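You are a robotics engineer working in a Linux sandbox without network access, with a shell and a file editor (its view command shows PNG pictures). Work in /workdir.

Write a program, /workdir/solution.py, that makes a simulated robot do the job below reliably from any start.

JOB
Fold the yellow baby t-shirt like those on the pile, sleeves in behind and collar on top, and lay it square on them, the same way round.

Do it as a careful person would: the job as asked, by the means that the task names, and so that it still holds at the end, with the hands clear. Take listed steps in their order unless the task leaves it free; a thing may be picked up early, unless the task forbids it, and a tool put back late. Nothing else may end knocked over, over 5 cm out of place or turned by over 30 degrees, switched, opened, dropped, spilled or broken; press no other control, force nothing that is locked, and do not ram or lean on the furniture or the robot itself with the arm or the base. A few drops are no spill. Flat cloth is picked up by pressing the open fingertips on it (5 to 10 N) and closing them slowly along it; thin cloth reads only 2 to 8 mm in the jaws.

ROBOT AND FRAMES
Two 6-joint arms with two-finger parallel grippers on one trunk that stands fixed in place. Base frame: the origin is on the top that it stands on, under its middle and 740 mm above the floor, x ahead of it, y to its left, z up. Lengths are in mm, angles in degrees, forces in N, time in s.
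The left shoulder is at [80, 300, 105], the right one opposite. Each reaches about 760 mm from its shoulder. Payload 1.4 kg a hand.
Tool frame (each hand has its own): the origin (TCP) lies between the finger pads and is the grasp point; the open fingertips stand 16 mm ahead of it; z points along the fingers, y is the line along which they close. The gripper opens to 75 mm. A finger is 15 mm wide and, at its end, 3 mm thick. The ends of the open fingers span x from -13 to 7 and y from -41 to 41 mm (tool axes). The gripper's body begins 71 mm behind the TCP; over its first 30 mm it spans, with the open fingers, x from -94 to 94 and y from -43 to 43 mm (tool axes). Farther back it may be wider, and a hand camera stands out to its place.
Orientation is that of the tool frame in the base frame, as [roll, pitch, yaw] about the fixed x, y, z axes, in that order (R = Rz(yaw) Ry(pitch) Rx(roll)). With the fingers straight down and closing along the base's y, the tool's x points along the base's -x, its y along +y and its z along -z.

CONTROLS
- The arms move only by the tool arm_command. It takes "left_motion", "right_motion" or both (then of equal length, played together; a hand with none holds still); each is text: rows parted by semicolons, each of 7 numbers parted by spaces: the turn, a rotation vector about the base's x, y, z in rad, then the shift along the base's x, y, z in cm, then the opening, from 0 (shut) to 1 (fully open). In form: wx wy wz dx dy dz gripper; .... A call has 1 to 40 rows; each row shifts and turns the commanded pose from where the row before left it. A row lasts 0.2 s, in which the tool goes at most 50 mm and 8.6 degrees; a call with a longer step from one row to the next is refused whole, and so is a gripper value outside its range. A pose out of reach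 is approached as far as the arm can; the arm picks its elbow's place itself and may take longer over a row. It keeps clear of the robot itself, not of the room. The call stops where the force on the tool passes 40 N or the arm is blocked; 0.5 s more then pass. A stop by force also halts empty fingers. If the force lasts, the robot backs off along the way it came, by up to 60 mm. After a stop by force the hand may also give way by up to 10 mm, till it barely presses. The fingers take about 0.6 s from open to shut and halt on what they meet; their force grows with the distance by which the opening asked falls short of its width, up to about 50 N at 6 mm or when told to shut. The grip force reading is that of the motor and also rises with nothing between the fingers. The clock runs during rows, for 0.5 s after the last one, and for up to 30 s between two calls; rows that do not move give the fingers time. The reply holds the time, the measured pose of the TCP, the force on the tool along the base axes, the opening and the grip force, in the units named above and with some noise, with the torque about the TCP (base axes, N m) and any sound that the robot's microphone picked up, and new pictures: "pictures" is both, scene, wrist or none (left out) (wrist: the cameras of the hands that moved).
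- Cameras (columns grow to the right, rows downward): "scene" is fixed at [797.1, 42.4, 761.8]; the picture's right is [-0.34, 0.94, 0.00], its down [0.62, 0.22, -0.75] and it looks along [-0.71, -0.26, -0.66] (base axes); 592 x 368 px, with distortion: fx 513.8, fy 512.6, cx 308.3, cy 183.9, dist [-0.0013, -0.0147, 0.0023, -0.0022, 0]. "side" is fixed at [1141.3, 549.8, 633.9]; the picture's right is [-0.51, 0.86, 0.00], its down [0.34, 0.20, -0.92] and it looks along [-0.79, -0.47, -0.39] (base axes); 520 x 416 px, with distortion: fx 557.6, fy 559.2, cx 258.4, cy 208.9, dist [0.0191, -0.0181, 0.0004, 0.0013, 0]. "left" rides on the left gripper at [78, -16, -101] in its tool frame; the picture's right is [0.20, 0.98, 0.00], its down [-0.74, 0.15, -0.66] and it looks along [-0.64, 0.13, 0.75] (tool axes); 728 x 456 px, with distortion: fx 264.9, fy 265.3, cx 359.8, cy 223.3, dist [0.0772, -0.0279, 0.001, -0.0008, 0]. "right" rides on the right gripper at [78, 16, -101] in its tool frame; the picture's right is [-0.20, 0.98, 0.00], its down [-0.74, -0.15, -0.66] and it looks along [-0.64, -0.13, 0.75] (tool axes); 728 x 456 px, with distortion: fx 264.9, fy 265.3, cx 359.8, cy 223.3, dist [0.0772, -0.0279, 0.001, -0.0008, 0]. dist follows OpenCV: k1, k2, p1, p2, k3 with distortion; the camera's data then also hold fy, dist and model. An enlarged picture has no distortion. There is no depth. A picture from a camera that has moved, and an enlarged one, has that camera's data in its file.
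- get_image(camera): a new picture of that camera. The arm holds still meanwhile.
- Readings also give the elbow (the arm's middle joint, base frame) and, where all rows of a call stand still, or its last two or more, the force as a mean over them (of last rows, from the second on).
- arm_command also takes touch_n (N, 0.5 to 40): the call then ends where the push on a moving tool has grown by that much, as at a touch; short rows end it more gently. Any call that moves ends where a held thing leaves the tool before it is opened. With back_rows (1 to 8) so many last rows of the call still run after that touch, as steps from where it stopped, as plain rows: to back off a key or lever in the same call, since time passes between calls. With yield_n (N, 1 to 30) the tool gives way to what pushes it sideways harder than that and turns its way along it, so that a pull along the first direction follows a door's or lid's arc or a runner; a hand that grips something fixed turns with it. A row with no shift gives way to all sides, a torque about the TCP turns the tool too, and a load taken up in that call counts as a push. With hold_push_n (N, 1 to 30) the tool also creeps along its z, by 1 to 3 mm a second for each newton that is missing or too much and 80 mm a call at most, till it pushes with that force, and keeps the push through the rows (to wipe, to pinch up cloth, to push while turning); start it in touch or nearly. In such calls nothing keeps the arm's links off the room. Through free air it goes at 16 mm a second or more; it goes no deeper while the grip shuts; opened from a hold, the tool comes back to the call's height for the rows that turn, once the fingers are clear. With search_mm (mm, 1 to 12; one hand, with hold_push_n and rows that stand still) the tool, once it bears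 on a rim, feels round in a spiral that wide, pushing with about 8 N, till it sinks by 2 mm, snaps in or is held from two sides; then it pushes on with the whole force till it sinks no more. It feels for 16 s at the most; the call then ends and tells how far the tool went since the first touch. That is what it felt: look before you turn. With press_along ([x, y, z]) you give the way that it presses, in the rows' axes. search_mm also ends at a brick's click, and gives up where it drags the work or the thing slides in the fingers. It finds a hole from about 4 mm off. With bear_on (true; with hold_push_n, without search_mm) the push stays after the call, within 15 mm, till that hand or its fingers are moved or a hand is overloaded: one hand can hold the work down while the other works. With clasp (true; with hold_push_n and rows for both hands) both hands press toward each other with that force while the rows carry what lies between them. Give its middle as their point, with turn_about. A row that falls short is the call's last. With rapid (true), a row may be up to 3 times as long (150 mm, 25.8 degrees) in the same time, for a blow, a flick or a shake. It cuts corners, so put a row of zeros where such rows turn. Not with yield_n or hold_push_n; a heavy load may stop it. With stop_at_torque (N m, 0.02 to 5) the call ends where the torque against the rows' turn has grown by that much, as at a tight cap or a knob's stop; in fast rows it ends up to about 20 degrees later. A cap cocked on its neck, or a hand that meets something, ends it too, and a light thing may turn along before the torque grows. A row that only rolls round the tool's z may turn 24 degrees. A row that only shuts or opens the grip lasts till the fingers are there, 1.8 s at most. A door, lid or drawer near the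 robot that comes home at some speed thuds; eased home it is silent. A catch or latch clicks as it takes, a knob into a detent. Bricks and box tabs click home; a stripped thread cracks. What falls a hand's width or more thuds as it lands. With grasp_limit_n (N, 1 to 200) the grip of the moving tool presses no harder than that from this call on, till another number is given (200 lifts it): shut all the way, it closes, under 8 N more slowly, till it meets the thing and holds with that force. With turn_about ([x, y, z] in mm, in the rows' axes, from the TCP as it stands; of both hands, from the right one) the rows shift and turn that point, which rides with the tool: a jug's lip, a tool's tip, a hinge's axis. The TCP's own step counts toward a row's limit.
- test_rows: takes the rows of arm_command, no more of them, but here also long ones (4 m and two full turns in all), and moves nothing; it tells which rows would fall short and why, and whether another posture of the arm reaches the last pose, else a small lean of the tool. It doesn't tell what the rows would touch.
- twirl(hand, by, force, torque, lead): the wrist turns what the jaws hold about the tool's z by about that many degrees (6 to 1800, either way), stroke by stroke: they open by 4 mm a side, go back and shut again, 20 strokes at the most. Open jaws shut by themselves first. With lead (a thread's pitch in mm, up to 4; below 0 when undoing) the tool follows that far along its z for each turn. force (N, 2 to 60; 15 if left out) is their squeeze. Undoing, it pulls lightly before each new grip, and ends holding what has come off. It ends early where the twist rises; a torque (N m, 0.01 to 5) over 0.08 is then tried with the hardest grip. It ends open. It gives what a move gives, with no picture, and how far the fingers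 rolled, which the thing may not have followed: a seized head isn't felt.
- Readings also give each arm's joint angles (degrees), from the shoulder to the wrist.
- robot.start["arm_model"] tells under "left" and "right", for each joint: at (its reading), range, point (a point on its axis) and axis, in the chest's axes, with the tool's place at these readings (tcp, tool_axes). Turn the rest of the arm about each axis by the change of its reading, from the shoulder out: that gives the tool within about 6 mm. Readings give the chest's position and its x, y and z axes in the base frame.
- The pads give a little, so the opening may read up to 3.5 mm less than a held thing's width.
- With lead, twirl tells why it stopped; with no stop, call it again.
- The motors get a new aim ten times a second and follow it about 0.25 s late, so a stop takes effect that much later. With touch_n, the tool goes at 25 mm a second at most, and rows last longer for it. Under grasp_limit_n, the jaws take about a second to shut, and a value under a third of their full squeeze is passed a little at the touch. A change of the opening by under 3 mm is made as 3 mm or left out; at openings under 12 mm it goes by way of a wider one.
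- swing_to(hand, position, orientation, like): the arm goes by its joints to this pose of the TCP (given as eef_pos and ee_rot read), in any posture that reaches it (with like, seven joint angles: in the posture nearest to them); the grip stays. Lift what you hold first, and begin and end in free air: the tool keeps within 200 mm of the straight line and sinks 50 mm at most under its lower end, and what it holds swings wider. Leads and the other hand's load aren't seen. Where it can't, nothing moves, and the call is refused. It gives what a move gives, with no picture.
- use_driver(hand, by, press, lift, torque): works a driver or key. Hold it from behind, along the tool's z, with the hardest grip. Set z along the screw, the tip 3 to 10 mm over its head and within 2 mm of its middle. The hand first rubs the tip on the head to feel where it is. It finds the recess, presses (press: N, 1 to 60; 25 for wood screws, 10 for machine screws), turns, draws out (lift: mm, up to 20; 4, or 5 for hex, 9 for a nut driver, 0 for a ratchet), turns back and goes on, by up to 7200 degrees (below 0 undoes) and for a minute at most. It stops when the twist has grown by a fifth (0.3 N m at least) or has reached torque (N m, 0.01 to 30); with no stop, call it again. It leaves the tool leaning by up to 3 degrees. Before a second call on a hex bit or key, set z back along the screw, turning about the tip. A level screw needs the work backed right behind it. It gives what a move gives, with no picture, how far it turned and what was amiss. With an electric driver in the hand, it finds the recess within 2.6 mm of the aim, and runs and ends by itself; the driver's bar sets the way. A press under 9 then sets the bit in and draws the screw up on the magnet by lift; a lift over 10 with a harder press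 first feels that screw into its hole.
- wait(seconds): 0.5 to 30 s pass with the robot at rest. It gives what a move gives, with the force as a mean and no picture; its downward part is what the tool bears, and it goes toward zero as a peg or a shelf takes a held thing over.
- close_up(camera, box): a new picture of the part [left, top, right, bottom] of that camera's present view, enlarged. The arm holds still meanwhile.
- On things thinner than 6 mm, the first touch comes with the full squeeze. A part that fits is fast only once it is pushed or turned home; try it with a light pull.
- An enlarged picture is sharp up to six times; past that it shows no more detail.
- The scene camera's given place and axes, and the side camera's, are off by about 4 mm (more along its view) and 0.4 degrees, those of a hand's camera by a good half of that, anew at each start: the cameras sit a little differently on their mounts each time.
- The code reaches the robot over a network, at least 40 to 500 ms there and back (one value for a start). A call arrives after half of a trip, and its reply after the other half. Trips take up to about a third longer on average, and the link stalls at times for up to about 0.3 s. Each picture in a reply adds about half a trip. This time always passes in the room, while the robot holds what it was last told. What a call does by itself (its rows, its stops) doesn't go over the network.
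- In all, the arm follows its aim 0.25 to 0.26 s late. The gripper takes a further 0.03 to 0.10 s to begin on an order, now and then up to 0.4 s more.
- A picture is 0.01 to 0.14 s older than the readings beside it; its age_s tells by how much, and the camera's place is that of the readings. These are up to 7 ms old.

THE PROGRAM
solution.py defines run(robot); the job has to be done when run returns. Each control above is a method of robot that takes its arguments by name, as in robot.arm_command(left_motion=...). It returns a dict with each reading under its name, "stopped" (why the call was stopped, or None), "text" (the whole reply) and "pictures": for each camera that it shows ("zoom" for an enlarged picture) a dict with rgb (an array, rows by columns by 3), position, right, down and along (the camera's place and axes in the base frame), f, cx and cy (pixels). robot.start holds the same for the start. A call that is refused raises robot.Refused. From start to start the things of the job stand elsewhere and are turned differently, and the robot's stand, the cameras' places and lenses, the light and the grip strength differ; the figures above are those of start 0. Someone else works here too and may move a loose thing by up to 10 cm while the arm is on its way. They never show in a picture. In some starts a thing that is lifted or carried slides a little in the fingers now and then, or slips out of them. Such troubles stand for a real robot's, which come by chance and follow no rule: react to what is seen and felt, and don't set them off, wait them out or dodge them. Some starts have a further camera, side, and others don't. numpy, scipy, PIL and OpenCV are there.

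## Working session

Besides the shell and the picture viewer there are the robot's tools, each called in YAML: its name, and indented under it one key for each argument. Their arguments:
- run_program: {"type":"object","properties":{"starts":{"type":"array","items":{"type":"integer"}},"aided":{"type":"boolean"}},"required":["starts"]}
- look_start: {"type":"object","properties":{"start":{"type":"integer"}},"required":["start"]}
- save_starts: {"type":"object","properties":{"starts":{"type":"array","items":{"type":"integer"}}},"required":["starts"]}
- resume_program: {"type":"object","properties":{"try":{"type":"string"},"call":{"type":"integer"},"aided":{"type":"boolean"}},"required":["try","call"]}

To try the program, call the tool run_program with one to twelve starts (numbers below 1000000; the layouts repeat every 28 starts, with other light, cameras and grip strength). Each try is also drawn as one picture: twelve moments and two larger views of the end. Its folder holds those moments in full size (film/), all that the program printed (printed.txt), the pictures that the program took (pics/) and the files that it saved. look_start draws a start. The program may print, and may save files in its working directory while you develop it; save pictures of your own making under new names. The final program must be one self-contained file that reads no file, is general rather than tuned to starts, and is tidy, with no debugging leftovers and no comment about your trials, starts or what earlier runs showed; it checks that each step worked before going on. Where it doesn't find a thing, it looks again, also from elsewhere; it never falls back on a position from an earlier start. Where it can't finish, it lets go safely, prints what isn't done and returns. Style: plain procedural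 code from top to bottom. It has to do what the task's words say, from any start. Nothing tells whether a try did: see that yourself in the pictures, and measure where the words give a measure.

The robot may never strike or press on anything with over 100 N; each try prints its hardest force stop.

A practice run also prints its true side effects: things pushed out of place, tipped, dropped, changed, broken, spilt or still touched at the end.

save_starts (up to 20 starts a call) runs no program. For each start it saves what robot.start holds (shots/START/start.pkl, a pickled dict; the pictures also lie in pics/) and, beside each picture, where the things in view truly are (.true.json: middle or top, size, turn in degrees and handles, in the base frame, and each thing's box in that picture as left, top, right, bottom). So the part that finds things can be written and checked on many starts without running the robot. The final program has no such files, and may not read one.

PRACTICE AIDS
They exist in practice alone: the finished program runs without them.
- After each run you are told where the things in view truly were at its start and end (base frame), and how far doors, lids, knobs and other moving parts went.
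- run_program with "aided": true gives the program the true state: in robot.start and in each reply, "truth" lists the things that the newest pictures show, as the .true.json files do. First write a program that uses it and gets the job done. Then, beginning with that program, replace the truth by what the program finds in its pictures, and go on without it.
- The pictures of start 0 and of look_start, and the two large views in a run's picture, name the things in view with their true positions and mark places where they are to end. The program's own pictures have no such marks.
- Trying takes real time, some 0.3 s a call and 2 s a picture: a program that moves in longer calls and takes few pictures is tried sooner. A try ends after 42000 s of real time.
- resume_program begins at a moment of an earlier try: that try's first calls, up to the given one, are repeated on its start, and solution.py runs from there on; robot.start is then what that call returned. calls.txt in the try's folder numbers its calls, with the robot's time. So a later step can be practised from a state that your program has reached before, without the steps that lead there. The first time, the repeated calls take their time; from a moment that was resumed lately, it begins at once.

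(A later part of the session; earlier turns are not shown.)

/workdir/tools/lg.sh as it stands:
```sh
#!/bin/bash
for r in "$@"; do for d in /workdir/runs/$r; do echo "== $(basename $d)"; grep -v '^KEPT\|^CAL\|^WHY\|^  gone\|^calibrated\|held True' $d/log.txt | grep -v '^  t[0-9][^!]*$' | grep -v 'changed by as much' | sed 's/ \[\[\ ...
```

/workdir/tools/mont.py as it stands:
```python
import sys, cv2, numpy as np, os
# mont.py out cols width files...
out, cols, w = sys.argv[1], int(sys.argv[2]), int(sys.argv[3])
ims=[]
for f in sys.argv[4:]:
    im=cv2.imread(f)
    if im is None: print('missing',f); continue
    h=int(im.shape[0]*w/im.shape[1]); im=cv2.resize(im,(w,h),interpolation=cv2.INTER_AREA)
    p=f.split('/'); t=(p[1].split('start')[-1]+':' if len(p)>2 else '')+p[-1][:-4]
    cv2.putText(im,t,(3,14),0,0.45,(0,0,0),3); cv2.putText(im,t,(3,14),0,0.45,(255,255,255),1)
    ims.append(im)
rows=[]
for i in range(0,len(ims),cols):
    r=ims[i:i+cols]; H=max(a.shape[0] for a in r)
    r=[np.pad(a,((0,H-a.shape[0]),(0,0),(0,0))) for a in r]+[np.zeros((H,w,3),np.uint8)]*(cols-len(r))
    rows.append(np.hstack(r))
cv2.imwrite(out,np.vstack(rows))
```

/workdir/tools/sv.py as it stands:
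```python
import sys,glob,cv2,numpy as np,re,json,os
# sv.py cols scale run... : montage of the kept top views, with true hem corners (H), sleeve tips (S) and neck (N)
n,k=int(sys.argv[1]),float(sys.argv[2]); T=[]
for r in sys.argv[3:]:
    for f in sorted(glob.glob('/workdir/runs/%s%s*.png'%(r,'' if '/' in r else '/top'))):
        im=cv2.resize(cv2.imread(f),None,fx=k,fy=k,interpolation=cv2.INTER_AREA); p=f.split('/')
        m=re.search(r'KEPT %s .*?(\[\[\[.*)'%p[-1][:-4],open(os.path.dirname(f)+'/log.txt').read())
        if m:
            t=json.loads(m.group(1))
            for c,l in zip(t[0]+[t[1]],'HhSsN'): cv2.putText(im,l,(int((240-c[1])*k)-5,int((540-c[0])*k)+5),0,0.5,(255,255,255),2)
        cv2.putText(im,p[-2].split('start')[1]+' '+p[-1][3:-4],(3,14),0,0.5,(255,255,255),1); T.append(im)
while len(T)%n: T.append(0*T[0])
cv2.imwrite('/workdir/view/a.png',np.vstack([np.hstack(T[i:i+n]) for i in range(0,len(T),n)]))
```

run_program:
  starts: [0,2,4,7,9,12,16,21]
  aided: true

```text
start 0: the program ran to its end; ended at 309 s after 93 calls; force stops 0; side effects: none; picture: runs/049_start0/film.png
truly, at the start (base frame, mm): baby t-shirt middle [244.0, -260.0, 28.0], its own corners (two of the hem, then the upper outer ends) [[265.0, -237.0, 1.0], [231.0, -218.0, 1.0], [189.0, -289.0, 1.0], [299.0, -176.0, 24.0]], the middle of its top edge [310.0, -307.0, 8.0], 25% lying open; folded baby t-shirt middle [265.0, 149.0, 30.0], turned 90.0 degrees; folded baby t-shirt middle [269.0, 146.0, 10.0], turned 87.0 degrees
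truly, at the end (base frame, mm): baby t-shirt middle [324.0, -134.0, 17.0], its own corners (two of the hem, then the upper outer ends) [[346.0, -181.0, 1.0], [318.0, -247.0, 5.0], [247.0, -126.0, 1.0], [357.0, -209.0, 42.0]], the middle of its top edge [316.0, -10.0, 22.0], 36% lying open; folded baby t-shirt middle [265.0, 149.0, 30.0], turned 90.0 degrees
the shirt does not come to lie flat
real 1181

start 2: the program ran to its end; ended at 146 s after 48 calls; force stops 0; side effects: none; picture: runs/049_start2/film.png
truly, at the start (base frame, mm): baby t-shirt middle [227.0, -150.0, 28.0], its own corners (two of the hem, then the upper outer ends) [[257.0, -142.0, 1.0], [240.0, -108.0, 1.0], [166.0, -145.0, 1.0], [319.0, -110.0, 24.0]], the middle of its top edge [257.0, -226.0, 8.0], 25% lying open; folded baby t-shirt middle [259.0, 213.0, 30.0], turned 91.0 degrees; folded baby t-shirt middle [262.0, 211.0, 10.0], turned 88.0 degrees
truly, at the end (base frame, mm): baby t-shirt middle [314.0, -149.0, 4.0], its own corners (two of the hem, then the upper outer ends) [[186.0, 24.0, 2.0], [429.0, 31.0, 13.0], [445.0, -204.0, 1.0], [180.0, -225.0, 1.0]], the middle of its top edge [319.0, -307.0, 2.0], 94% lying open
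the arms do not get to where they are sent
real 508

start 4: the program ran to its end; ended at 248 s after 89 calls; force stops 0; side effects: none; picture: runs/049_start4/film.png
truly, at the start (base frame, mm): baby t-shirt middle [229.0, -179.0, 28.0], its own corners (two of the hem, then the upper outer ends) [[258.0, -170.0, 1.0], [240.0, -137.0, 1.0], [167.0, -174.0, 1.0], [320.0, -138.0, 24.0]], the middle of its top edge [259.0, -254.0, 8.0], 25% lying open; folded baby t-shirt middle [232.0, 225.0, 30.0], turned 95.0 degrees; folded baby t-shirt middle [236.0, 223.0, 10.0], turned 93.0 degrees
truly, at the end (base frame, mm): baby t-shirt middle [298.0, -29.0, 6.0], its own corners (two of the hem, then the upper outer ends) [[130.0, -148.0, 16.0], [139.0, 85.0, 5.0], [375.0, 147.0, 1.0], [331.0, -166.0, 1.0]], the middle of its top edge [460.0, -15.0, 2.0], 87% lying open
the shirt does not come to lie flat
real 1095

start 7: the program ran to its end; ended at 258 s after 104 calls; force stops 1, the hardest at 52 N; side effects: wr basket was pushed out of place; picture: runs/049_start7/film.png
truly, at the start (base frame, mm): baby t-shirt middle [222.0, -182.0, 28.0], its own corners (two of the hem, then the upper outer ends) [[193.0, -193.0, 1.0], [214.0, -225.0, 1.0], [284.0, -182.0, 1.0], [135.0, -231.0, 24.0]], the middle of its top edge [185.0, -110.0, 8.0], 25% lying open; shallow wash basket middle [421.0, 227.0, 28.0], turned -82.0 degrees; folded baby t-shirt middle [125.0, -557.0, 30.0], turned -89.0 degrees; folded baby t-shirt middle [121.0, -555.0, 10.0], turned -91.0 degrees
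truly, at the end (base frame, mm): baby t-shirt middle [256.0, -54.0, 6.0], its own corners (two of the hem, then the upper outer ends) [[404.0, -190.0, 8.0], [401.0, 43.0, 14.0], [172.0, 113.0, 6.0], [204.0, -249.0, 3.0]], the middle of its top edge [275.0, -54.0, 6.0], 63% lying open
the shirt does not come to lie flat
real 1517

start 9: the program ran to its end; ended at 211 s after 79 calls; force stops 0; side effects: none; picture: runs/049_start9/film.png
truly, at the start (base frame, mm): baby t-shirt middle [275.0, -191.0, 28.0], its own corners (two of the hem, then the upper outer ends) [[300.0, -172.0, 1.0], [271.0, -147.0, 1.0], [216.0, -209.0, 1.0], [345.0, -119.0, 24.0]], the middle of its top edge [332.0, -249.0, 8.0], 25% lying open; folded baby t-shirt middle [288.0, 192.0, 30.0], turned 90.0 degrees; folded baby t-shirt middle [292.0, 189.0, 10.0], turned 87.0 degrees
truly, at the end (base frame, mm): baby t-shirt middle [331.0, 202.0, 66.0], its own corners (two of the hem, then the upper outer ends) [[282.0, 187.0, 45.0], [269.0, 245.0, 45.0], [300.0, 257.0, 71.0], [344.0, 172.0, 72.0]], the middle of its top edge [282.0, 185.0, 52.0], 19% lying open
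real 1015

start 12: the program ran to its end; ended at 281 s after 94 calls; force stops 0; side effects: none; picture: runs/049_start12/film.png
truly, at the start (base frame, mm): baby t-shirt middle [194.0, -146.0, 28.0], its own corners (two of the hem, then the upper outer ends) [[225.0, -142.0, 1.0], [212.0, -106.0, 1.0], [134.0, -131.0, 1.0], [290.0, -119.0, 24.0]], the middle of its top edge [213.0, -225.0, 8.0], 25% lying open; folded baby t-shirt middle [224.0, 141.0, 30.0], turned 90.0 degrees; folded baby t-shirt middle [227.0, 138.0, 10.0], turned 88.0 degrees
truly, at the end (base frame, mm): baby t-shirt middle [280.0, -183.0, 13.0], its own corners (two of the hem, then the upper outer ends) [[246.0, -132.0, 2.0], [376.0, -295.0, 2.0], [261.0, -357.0, 6.0], [293.0, 11.0, 33.0]], the middle of its top edge [312.0, -163.0, 20.0], 45% lying open
the shirt does not come to lie flat
real 1243

start 16: the program ran to its end; ended at 297 s after 92 calls; force stops 0; side effects: none; picture: runs/049_start16/film.png
truly, at the start (base frame, mm): baby t-shirt middle [263.0, -129.0, 28.0], its own corners (two of the hem, then the upper outer ends) [[288.0, -110.0, 1.0], [258.0, -85.0, 1.0], [204.0, -147.0, 1.0], [332.0, -57.0, 24.0]], the middle of its top edge [320.0, -187.0, 8.0], 25% lying open; folded baby t-shirt middle [300.0, 190.0, 30.0], turned 89.0 degrees; folded baby t-shirt middle [303.0, 187.0, 10.0], turned 87.0 degrees
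truly, at the end (base frame, mm): baby t-shirt middle [303.0, -170.0, 14.0], its own corners (two of the hem, then the upper outer ends) [[278.0, -234.0, 18.0], [276.0, -304.0, 2.0], [375.0, -305.0, 10.0], [307.0, -3.0, 16.0]], the middle of its top edge [358.0, -190.0, 20.0], 46% lying open
the shirt does not come to lie flat
real 1181

start 21: the program ran to its end; ended at 179 s after 62 calls; force stops 0; side effects: none; picture: runs/049_start21/film.png
truly, at the start (base frame, mm): baby t-shirt middle [288.0, -178.0, 28.0], its own corners (two of the hem, then the upper outer ends) [[306.0, -153.0, 1.0], [271.0, -138.0, 1.0], [237.0, -214.0, 1.0], [333.0, -89.0, 24.0]], the middle of its top edge [359.0, -218.0, 8.0], 25% lying open; folded baby t-shirt middle [306.0, 208.0, 30.0], turned 90.0 degrees; folded baby t-shirt middle [310.0, 206.0, 10.0], turned 88.0 degrees
truly, at the end (base frame, mm): baby t-shirt middle [319.0, -153.0, 5.0], its own corners (two of the hem, then the upper outer ends) [[187.0, 20.0, 3.0], [433.0, 27.0, 12.0], [449.0, -223.0, 1.0], [192.0, -224.0, 1.0]], the middle of its top edge [325.0, -310.0, 2.0], 91% lying open
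the arms do not get to where they are sent
real 623
```

```bash
cd /workdir; W=330 tools/lg.sh '049_start2' '049_start21' '049_start9' '049_start7' '049_start4' | grep -v '^PILE\|^EDGE'; python3 tools/sv.py 6 0.5 '049_start9' '049_start7' '049_start4'
```

```text
== 049_start2
SPREAD [(([ 331., -114.]), 83)] 0 True
SPREAD [(([ 305., -360.]), 102), (([317.,  12.]), 62)] 372 True
  span 404
  t89.1 real348 n18 r [ 179 -315   35] lag[0 0 0] F[2 0 1] w55.6/0 | l [179  73  25] lag[0 0 0] F[ 0  2 -1] w55.8/0  !! right hand out of reach, approached as far as the arm can: row 9 (row 9: the arm would meet the robot's body; short by 1.0 mm and 3.0 degrees)
  held False
  flat? [400. -89.] -174 widths [241. 244. 249. 252.] short [ 82. 101.  91.  96.  73.] sleeves [208. 201.]
HEM [400. -88.] -173  turn
  flat? [309.  21.] -89 widths [248. 252. 253. 254.] short [-7. -9. -7. -4. -5.] sleeves [174. 170.]
HEM [306.  20.] -88  direct
  t127.0 real485 n16 l [423  30  86] lag[0 0 0] F[-4  2 -3] w44.5/0 | r [213  12  84] lag[0 0 0] F[-1  0  1] w44.1/0  !! left hand out of reach, approached as far as the arm can: row 14 (row 14: the arm would meet the other arm; short by 13.0 mm and 2.0 degrees) right hand out of reach, approached as far as the arm can: row 14 (
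  t128.9 real487 n1 l [424  31  88] lag[0 0 0] F[-4  4 -2] w37.4/0  !! left hand out of reach, approached as far as the arm can: row 1 (row 1: the arm would meet the other arm; short by 41.0 mm and 0.0 degrees)
  t130.6 real489 n1 r [215  12  83] lag[0 0 0] F[-1 -3  0] w37.1/0  !! right hand out of reach, approached as far as the arm can: row 1 (row 1: the arm would meet the other arm; short by 44.0 mm and 1.0 degrees)
  t132.2 real491 n3 l [423  31  86] lag[0 0 0] F[1 0 0] w44.5/0 | r [212  15  80] lag[0 0 0] F[ 0 -3  0] w44.1/0  !! left hand out of reach, approached as far as the arm can: row 1 (row 1: the arm would meet the other arm; short by 15.0 mm and 3.0 degrees)
  t134.1 real494 n1 l [437  37 102] lag[0 0 0] F[-5  4 -3] w37.4/0  !! left hand out of reach, approached as far as the arm can: row 1 (row 1: joint 4 at its end (1 is at the shoulder); short by 22.0 mm and 0.0 degrees)
  t135.7 real496 n1 r [214  17  82] lag[0 0 0] F[-1 -3 -1] w37.1/0  !! right hand out of reach, approached as far as the arm can: row 1 (row 1: the arm would meet the other arm; short by 39.0 mm and 0.0 degrees)
  t137.3 real499 n3 l [437  38 101] lag[0 0 0] F[-3  2  0] w44.5/0 | r [213  15  79] lag[0 0 0] F[0 4 1] w44.1/0  !! left hand out of reach, approached as far as the arm can: row 1 (row 1: the arm would meet the other arm; short by 31.0 mm and 4.0 degrees)
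  t139.4 real501 n1 l [438  39 103] lag[0 0 0] F[-6  5 -2] w37.4/0  !! left hand out of reach, approached as far as the arm can: row 1 (row 1: joint 4 at its end (1 is at the shoulder); short by 39.0 mm and 0.0 degrees)
  t141.1 real503 n1 r [217  16  83] lag[0 0 0] F[-1 -3 -1] w37.1/0  !! right hand out of reach, approached as far as the arm can: row 1 (row 1: the arm would meet the other arm; short by 37.0 mm and 0.0 degrees)
== 049_start21
SPREAD [(([ 284., -279.]), 81)] 0 True
MISSED right
MISSED right
MISSED right
SPREAD [(([348., -71.]), 85)] 0 True
SPREAD [(([ 293., -368.]), 106), (([324.,  11.]), 68)] 379 True
  span 404
  flat? [ 388. -108.] -176 widths [247. 247. 253. 255.] short [ 84. 103.  92.  99.  76.] sleeves [205. 199.]
HEM [ 388. -105.] -175  turn
  flat? [313.  20.] -88 widths [250. 254. 253. 253.] short [ -7. -10.  -9.  -7. -12.] sleeves [162. 156.]
HEM [310.  20.] -88  direct
  t159.7 real597 n15 l [427  29  76] lag[0 0 0] F[ 5 -3  2] w44.4/0 | r [218   9  81] lag[0 0 0] F[2 3 0] w44.0/0  !! the right forearm leant on something, up to 17 N
  t161.9 real600 n1 l [462  28  99] lag[0 0 0] F[-5  4 -3] w37.4/0  !! left hand out of reach, approached as far as the arm can: row 1 (row 1: joint 4 at its end (1 is at the shoulder); short by 14.0 mm and 0.0 degrees)
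  t163.6 real602 n1 r [230  13  93] lag[0 0 0] F[-1 -3 -2] w37.4/0  !! right hand out of reach, approached as far as the arm can: row 1 (row 1: the arm would meet the other arm; short by 29.0 mm and 0.0 degrees)
  t165.2 real606 n3 l [462  28  97] lag[0 0 0] F[1 0 0] w44.4/0 | r [208  14  77] lag[0 0 0] F[0 1 1] w44.0/0  !! left hand out of reach, approached as far as the arm can: row 1 (row 1: the arm would meet the other arm; short by 44.0 mm and 6.0 degrees)
  t167.4 real608 n1 l [465  28  99] lag[0 0 0] F[-5  3 -3] w37.4/0  !! left hand out of reach, approached as far as the arm can: row 1 (row 1: joint 4 at its end (1 is at the shoulder); short by 39.0 mm and 0.0 degrees)
  t169.1 real610 n1 r [223  18  91] lag[0 0 0] F[-3 -2 -1] w37.4/0  !! right hand out of reach, approached as far as the arm can: row 1 (row 1: the arm would meet the other arm; short by 25.0 mm and 0.0 degrees)
  t170.9 real614 n3 l [460  30  94] lag[0 0 0] F[ 2 -2  0] w44.4/0 | r [211  15  77] lag[0 0 0] F[1 3 2] w44.0/0  !! left hand out of reach, approached as far as the arm can: row 1 (row 1: the arm would meet the other arm; short by 47.0 mm and 6.0 degrees)
  t172.5 real616 n1 l [463  30  99] lag[0 0 0] F[-4  2 -3] w37.4/0  !! left hand out of reach, approached as far as the arm can: row 1 (row 1: joint 4 at its end (1 is at the shoulder); short by 39.0 mm and 0.0 degrees)
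  t174.2 real617 n1 r [229  18  94] lag[0 0 0] F[-2 -3  0] w37.4/0  !! right hand out of reach, approached as far as the arm can: row 1 (row 1: the arm would meet the other arm; short by 22.0 mm and 0.0 degrees)
== 049_start9
SPREAD [(([ 347., -120.]), 73)] 0 True
SPREAD [(([ 256., -335.]), 107), (([320.,  18.]), 89)] 358 True
  span 377
  flat? [ 391. -134.] -173 widths [245. 247. 250. 309.] short [ 95. 114. 123. 110.  86.] sleeves [173. 223.]
HEM [ 391. -138.] -179  turn
  flat? [310.  16.] -90 widths [249. 250. 248. 250.] short [-7. -6. -5.  1.  1.] sleeves [164. 160.]
HEM [307.  16.] -91  direct
  flat? [175. -57.] 4 widths [246. 248. 248. 248.] short [-0.  0. -0. -0.  0.] sleeves [172. 180.]
SIDE 1.0
  edges [77. 73. 69. 66. 63. 59. 60. 73.] [121. 121. 121. 123. 124. 176. 167. 145.] [ -2. 317.]
SIDE -1.0
  edges [77. 76. 71. 71. 73. 74. 74. 73.] [60. 59. 57. 56. 54. 54. 59. 68.] [ -3. 313.]
HALF
PACKET [349. -61.] 11.9 [148. 134.] 0.95
  pile now [287. 189.] -174.82 0.28 5176
== 049_start7
SPREAD [(([ 133., -246.]), 55)] 0 False
SPREAD [(([350.,  97.]), 96)] 0 True
SPREAD [(([ 365., -243.]), 107)] 0 True
SPREAD [(([ 317., -351.]), 73), (([297., -14.]), 122)] 337 True
MISSED right
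MISSED right
MISSED right
SPREAD [(([ 211., -176.]), 122)] 0 True
SPREAD [(([ 330., -346.]), 101), (([325.,  -3.]), 61)] 343 True
MISSED right
MISSED right
MISSED right
SPREAD [(([ 212., -171.]), 107)] 0 True
SPREAD [(([ 265., -316.]), 86)] 0 True
SPREAD [(([ 342., -328.]), 69), (([288.,  -7.]), 83)] 325 True
  span 376
SPREAD [(([ 436., -147.]), 98), (([150.,  88.]), 79)] 370 True
  span 401
== 049_start4
SPREAD [(([ 333., -137.]), 71)] 0 True
SPREAD [(([ 313., -374.]), 105), (([329.,  -0.]), 82)] 374 True
  span 404
  t68.3 real270 n3 l [323 117 316] lag[0 0 0] F[-1  2 -3] w43.5/0 | r [ 325 -280  317] lag[0 0 0] F[ 0  0 -3] w43.8/0  !! left hand out of reach, approached as far as the arm can: row 3 (row 3: joint 4 at its end (1 is at the shoulder); short by 6.0 mm and 0.0 degrees) right hand out of reach, approached as far as the arm can: r
SPREAD [(([ 271., -158.]), 80), (([311.,  79.]), 85)] 240 True
  span 266
SPREAD [(([ 375., -127.]), 129)] 0 True
SPREAD [(([ 303., -289.]), 51)] 0 True
SPREAD [(([ 334., -272.]), 106)] 0 True
SPREAD [(([ 386., -258.]), 103)] 0 True
SPREAD [(([ 196., -178.]), 110)] 0 True
SPREAD [(([ 346., -300.]), 74), (([321.,  18.]), 92)] 319 True
  span 351
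HEM [428. -63.] 179 up direct
```

View /workdir/view/a.png

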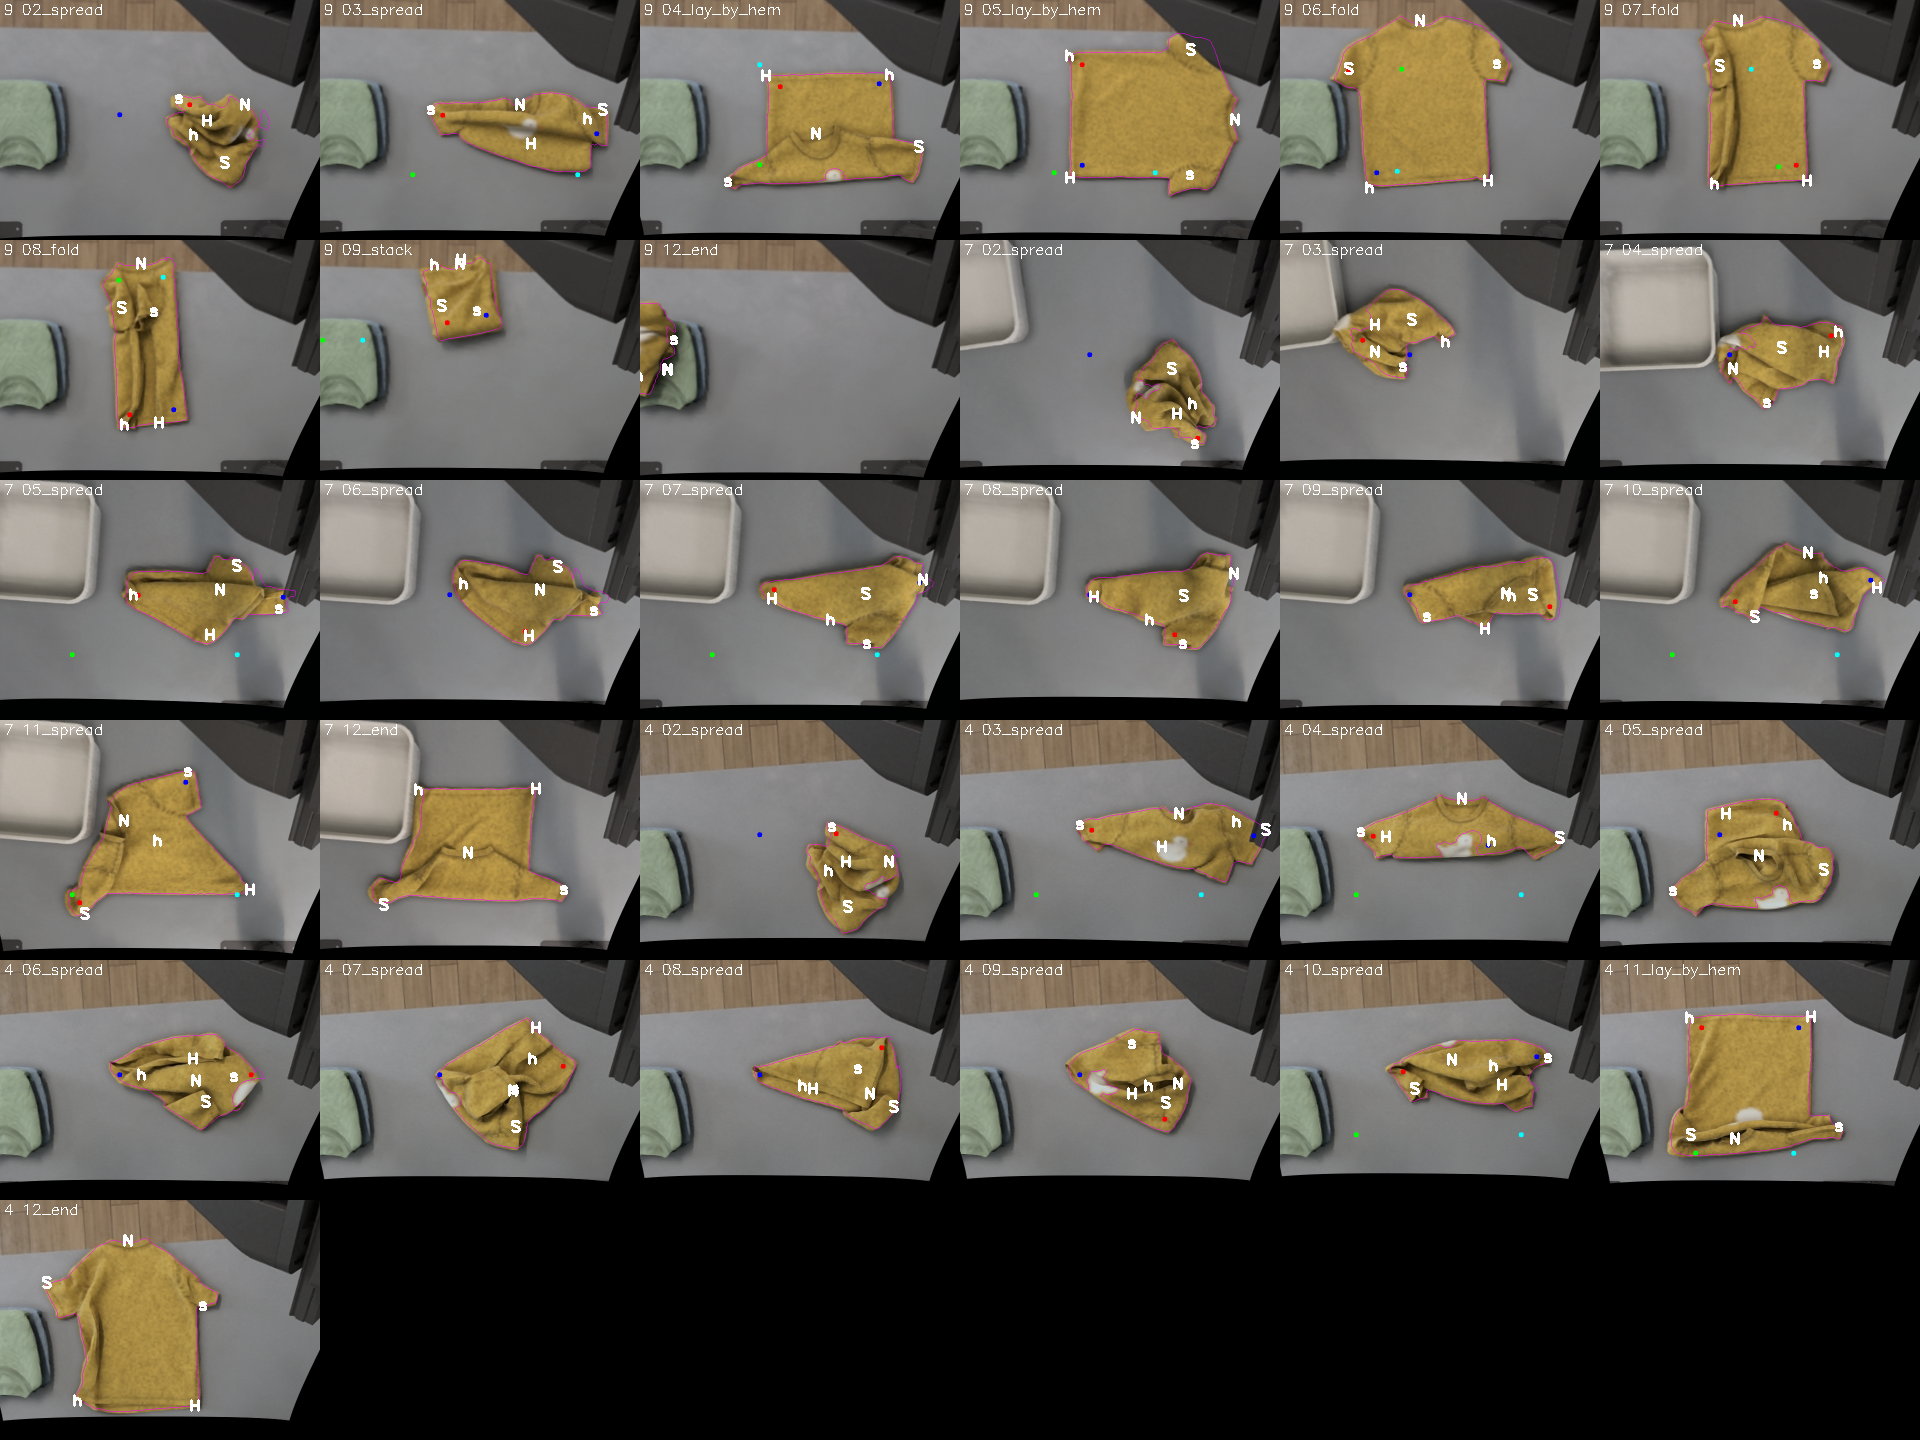

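```bash
cd /workdir; ls runs/049_start9/pics | tail -8; python3 tools/mont.py view/a.png 3 640 runs/049_start9/top0[6-9]*.png runs/049_start9/pics/*zoom*.png runs/049_start9/film/$(ls runs/049_start9/film | tail -2 | head -1); sed -n '/^SIDE 1/,$p' runs/049_start9/log.txt | grep -v "gone\|n2 \|held" | cut -c1-170
```

```text
100_side.json
100_side.png
101_zoom.json
101_zoom.png
102_left.json
102_left.png
102_right.json
102_right.png
SIDE 1.0
KEPT top06_fold t 123.7 area 86061 cost 18 [[[180, -175, 13], [166, 62, 11], [404, 103, 1], [415, -194, 1]], [499, -39, -7], 26]
  t131.8 real566 n26 l [392 123  75] lag[3 1 2] F[ 0 -1  2] w43.6/0 | r [195  68  78] lag[ 2  0 -1] F[-1 -2  0] w44.2/0  
  t136.8 real607 n9 r [200  55  -2] lag[-4 -4 -5] F[-2  4  9] w2.9/8 | l [398 107  -2] lag[ 2 -5 -5] F[ 1  2 12] w4.0/53 PUSH 
  t138.9 real631 n8 r [194  -5  11] lag[3 9 4] F[-1  0  2] w2.9/8 | l [399  -6  23] lag[1 1 0] F[-3  3  0] w4.0/54  
  t140.9 real645 n7 r [199  -8  74] lag[-1 -5  2] F[ 1  0 -1] w41.9/0 | l [408 -26  73] lag[-6  3  4] F[-1  1 -1] w42.0/0  
  t146.6 real656 n25 l [345  16 436] lag[-1 -2  2] F[-2  0 -4] w0.0/41 | r [ 340 -162  393] lag[-1  1  1] F[-2  1 -3] w0.0/40  
  edges [77. 73. 69. 66. 63. 59. 60. 73.] [121. 121. 121. 123. 124. 176. 167. 145.] [ -2. 317.]
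SIDE -1.0
KEPT top07_fold t 146.6 area 65717 cost 31 [[[179, -173, 12], [174, 12, 27], [410, 1, 16], [415, -194, 1]], [499, -35, 0], 42]
  t153.3 real666 n27 l [ 207 -176   78] lag[0 0 1] F[ 0  4 -1] w44.4/0 | r [ 418 -218   82] lag[ 2  2 -1] F[-1  0  0] w43.6/0  
  t157.8 real693 n9 l [ 210 -158   -1] lag[-2  5 -5] F[-2 -5  9] w3.4/10 | r [ 430 -196   -1] lag[-11   0  -5] F[ 0 -3  7] w4.0/9 PUSH 
  t160.4 real719 n10 l [ 203 -114   15] lag[ 3 -4  2] F[0 0 3] w3.3/8 | r [401 -59  25] lag[-1 -3  1] F[-2 -3 -1] w3.8/8  
  t162.4 real734 n7 l [ 207 -103   73] lag[-2  4  3] F[ 0  0 -1] w42.3/0 | r [405 -40  80] lag[-6 -4  2] F[ 0  1 -1] w41.9/0  
  t169.8 real745 n34 l [344  14 434] lag[0 0 4] F[ 2 -2  3] w0.0/35 | r [ 341 -160  392] lag[-2 -1  2] F[ 0 -1  0] w0.0/41  
  edges [77. 76. 71. 71. 73. 74. 74. 73.] [60. 59. 57. 56. 54. 54. 59. 68.] [ -3. 313.]
HALF
KEPT top08_fold t 169.8 area 42582 cost 44 [[[175, -77, 12], [171, -8, 27], [406, -3, 15], [399, -69, 16]], [494, -40, 1], 43]
  t173.7 real753 n14 l [164 -20  89] lag[ 2 -1  0] F[ 0 -2  2] w47.5/0 | r [ 179 -118   91] lag[ 0 -2 -2] F[2 0 0] w47.5/0  
  t178.2 real780 n9 r [ 193 -102    1] lag[ 7 -6 -5] F[-3 -1  9] w3.4/54 | l [190 -33   4] lag[ 1  8 -5] F[-4  2 12] w5.5/8 PUSH 
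  t181.3 real810 n12 r [464 -86  28] lag[1 0 5] F[-6  0  0] w3.4/54 | l [457   3  33] lag[ 2 -1  0] F[-2 -1  0] w5.4/7  
  t182.9 real823 n5 r [485 -85  86] lag[-1  0  9] F[ 0  0 -1] w42.4/0 | l [478   2  84] lag[-1  1  4] F[ 2 -3  1] w41.5/0  
  t186.1 real829 n13 l [347  13 435] lag[-3  1  2] F[ 2 -2  3] w0.0/41 | r [ 340 -163  387] lag[-1  1  8] F[ 1 -1  2] w0.0/41  
PACKET [349. -61.] 11.9 [148. 134.] 0.95
KEPT top09_stack t 186.1 area 18804 cost 117 [[[502, -40, -6], [491, 12, 5], [410, -3, 14], [401, -74, 12]], [493, -38, -2], 49]
  t189.9 real835 n13 l [343 -18 102] lag[ 3 -1  0] F[0 0 1] w56.4/0 | r [ 360 -103  105] lag[2 0 2] F[-2 -1  0] w56.2/0  
  t194.5 real882 n10 r [384 -88   0] lag[ 1 -7 -5] F[-4 -2 10] w7.3/50 | l [380 -29   6] lag[-6  9 -5] F[-3  1 10] w7.8/20 PUSH 
  t197.9 real933 n14 r [201 162 207] lag[-5 -7  0] F[-2  0 -2] w7.0/49 | l [196 226 202] lag[0 8 5] F[-1 -2  1] w7.3/17  
  pile now [287. 189.] -174.82 0.28 5176
  t200.2 real972 n7 r [348 161  69] lag[-9 -6  4] F[-4 -2  0] w7.0/48 | l [337 229  64] lag[2 4 4] F[-4 -1  2] w7.2/16  
  t202.0 real995 n5 r [374 153 122] lag[ 0  1 13] F[6 3 1] w36.3/0 | l [376 235 117] lag[-2 -1  6] F[ 0  0 -2] w36.1/0  
  t206.3 real1009 n19 l [299 304 368] lag[-1 -2  5] F[-1 -1 -2] w0.0/40 | r [ 212 -538  400] lag[-2 -1  9] F[ 1 -1  2] w0.0/38  
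  t210.8 real1016 n18 l [343  14 433] lag[1 0 4] F[-4  1 -4] w0.0/40 | r [ 338 -162  388] lag[1 1 6] F[ 0 -1  2] w0.0/38  
KEPT top12_end t 210.8 area 21992 cost None [[[282, 187, 45], [269, 245, 45], [300, 257, 71], [344, 172, 72]], [282, 185, 52], 107]
```

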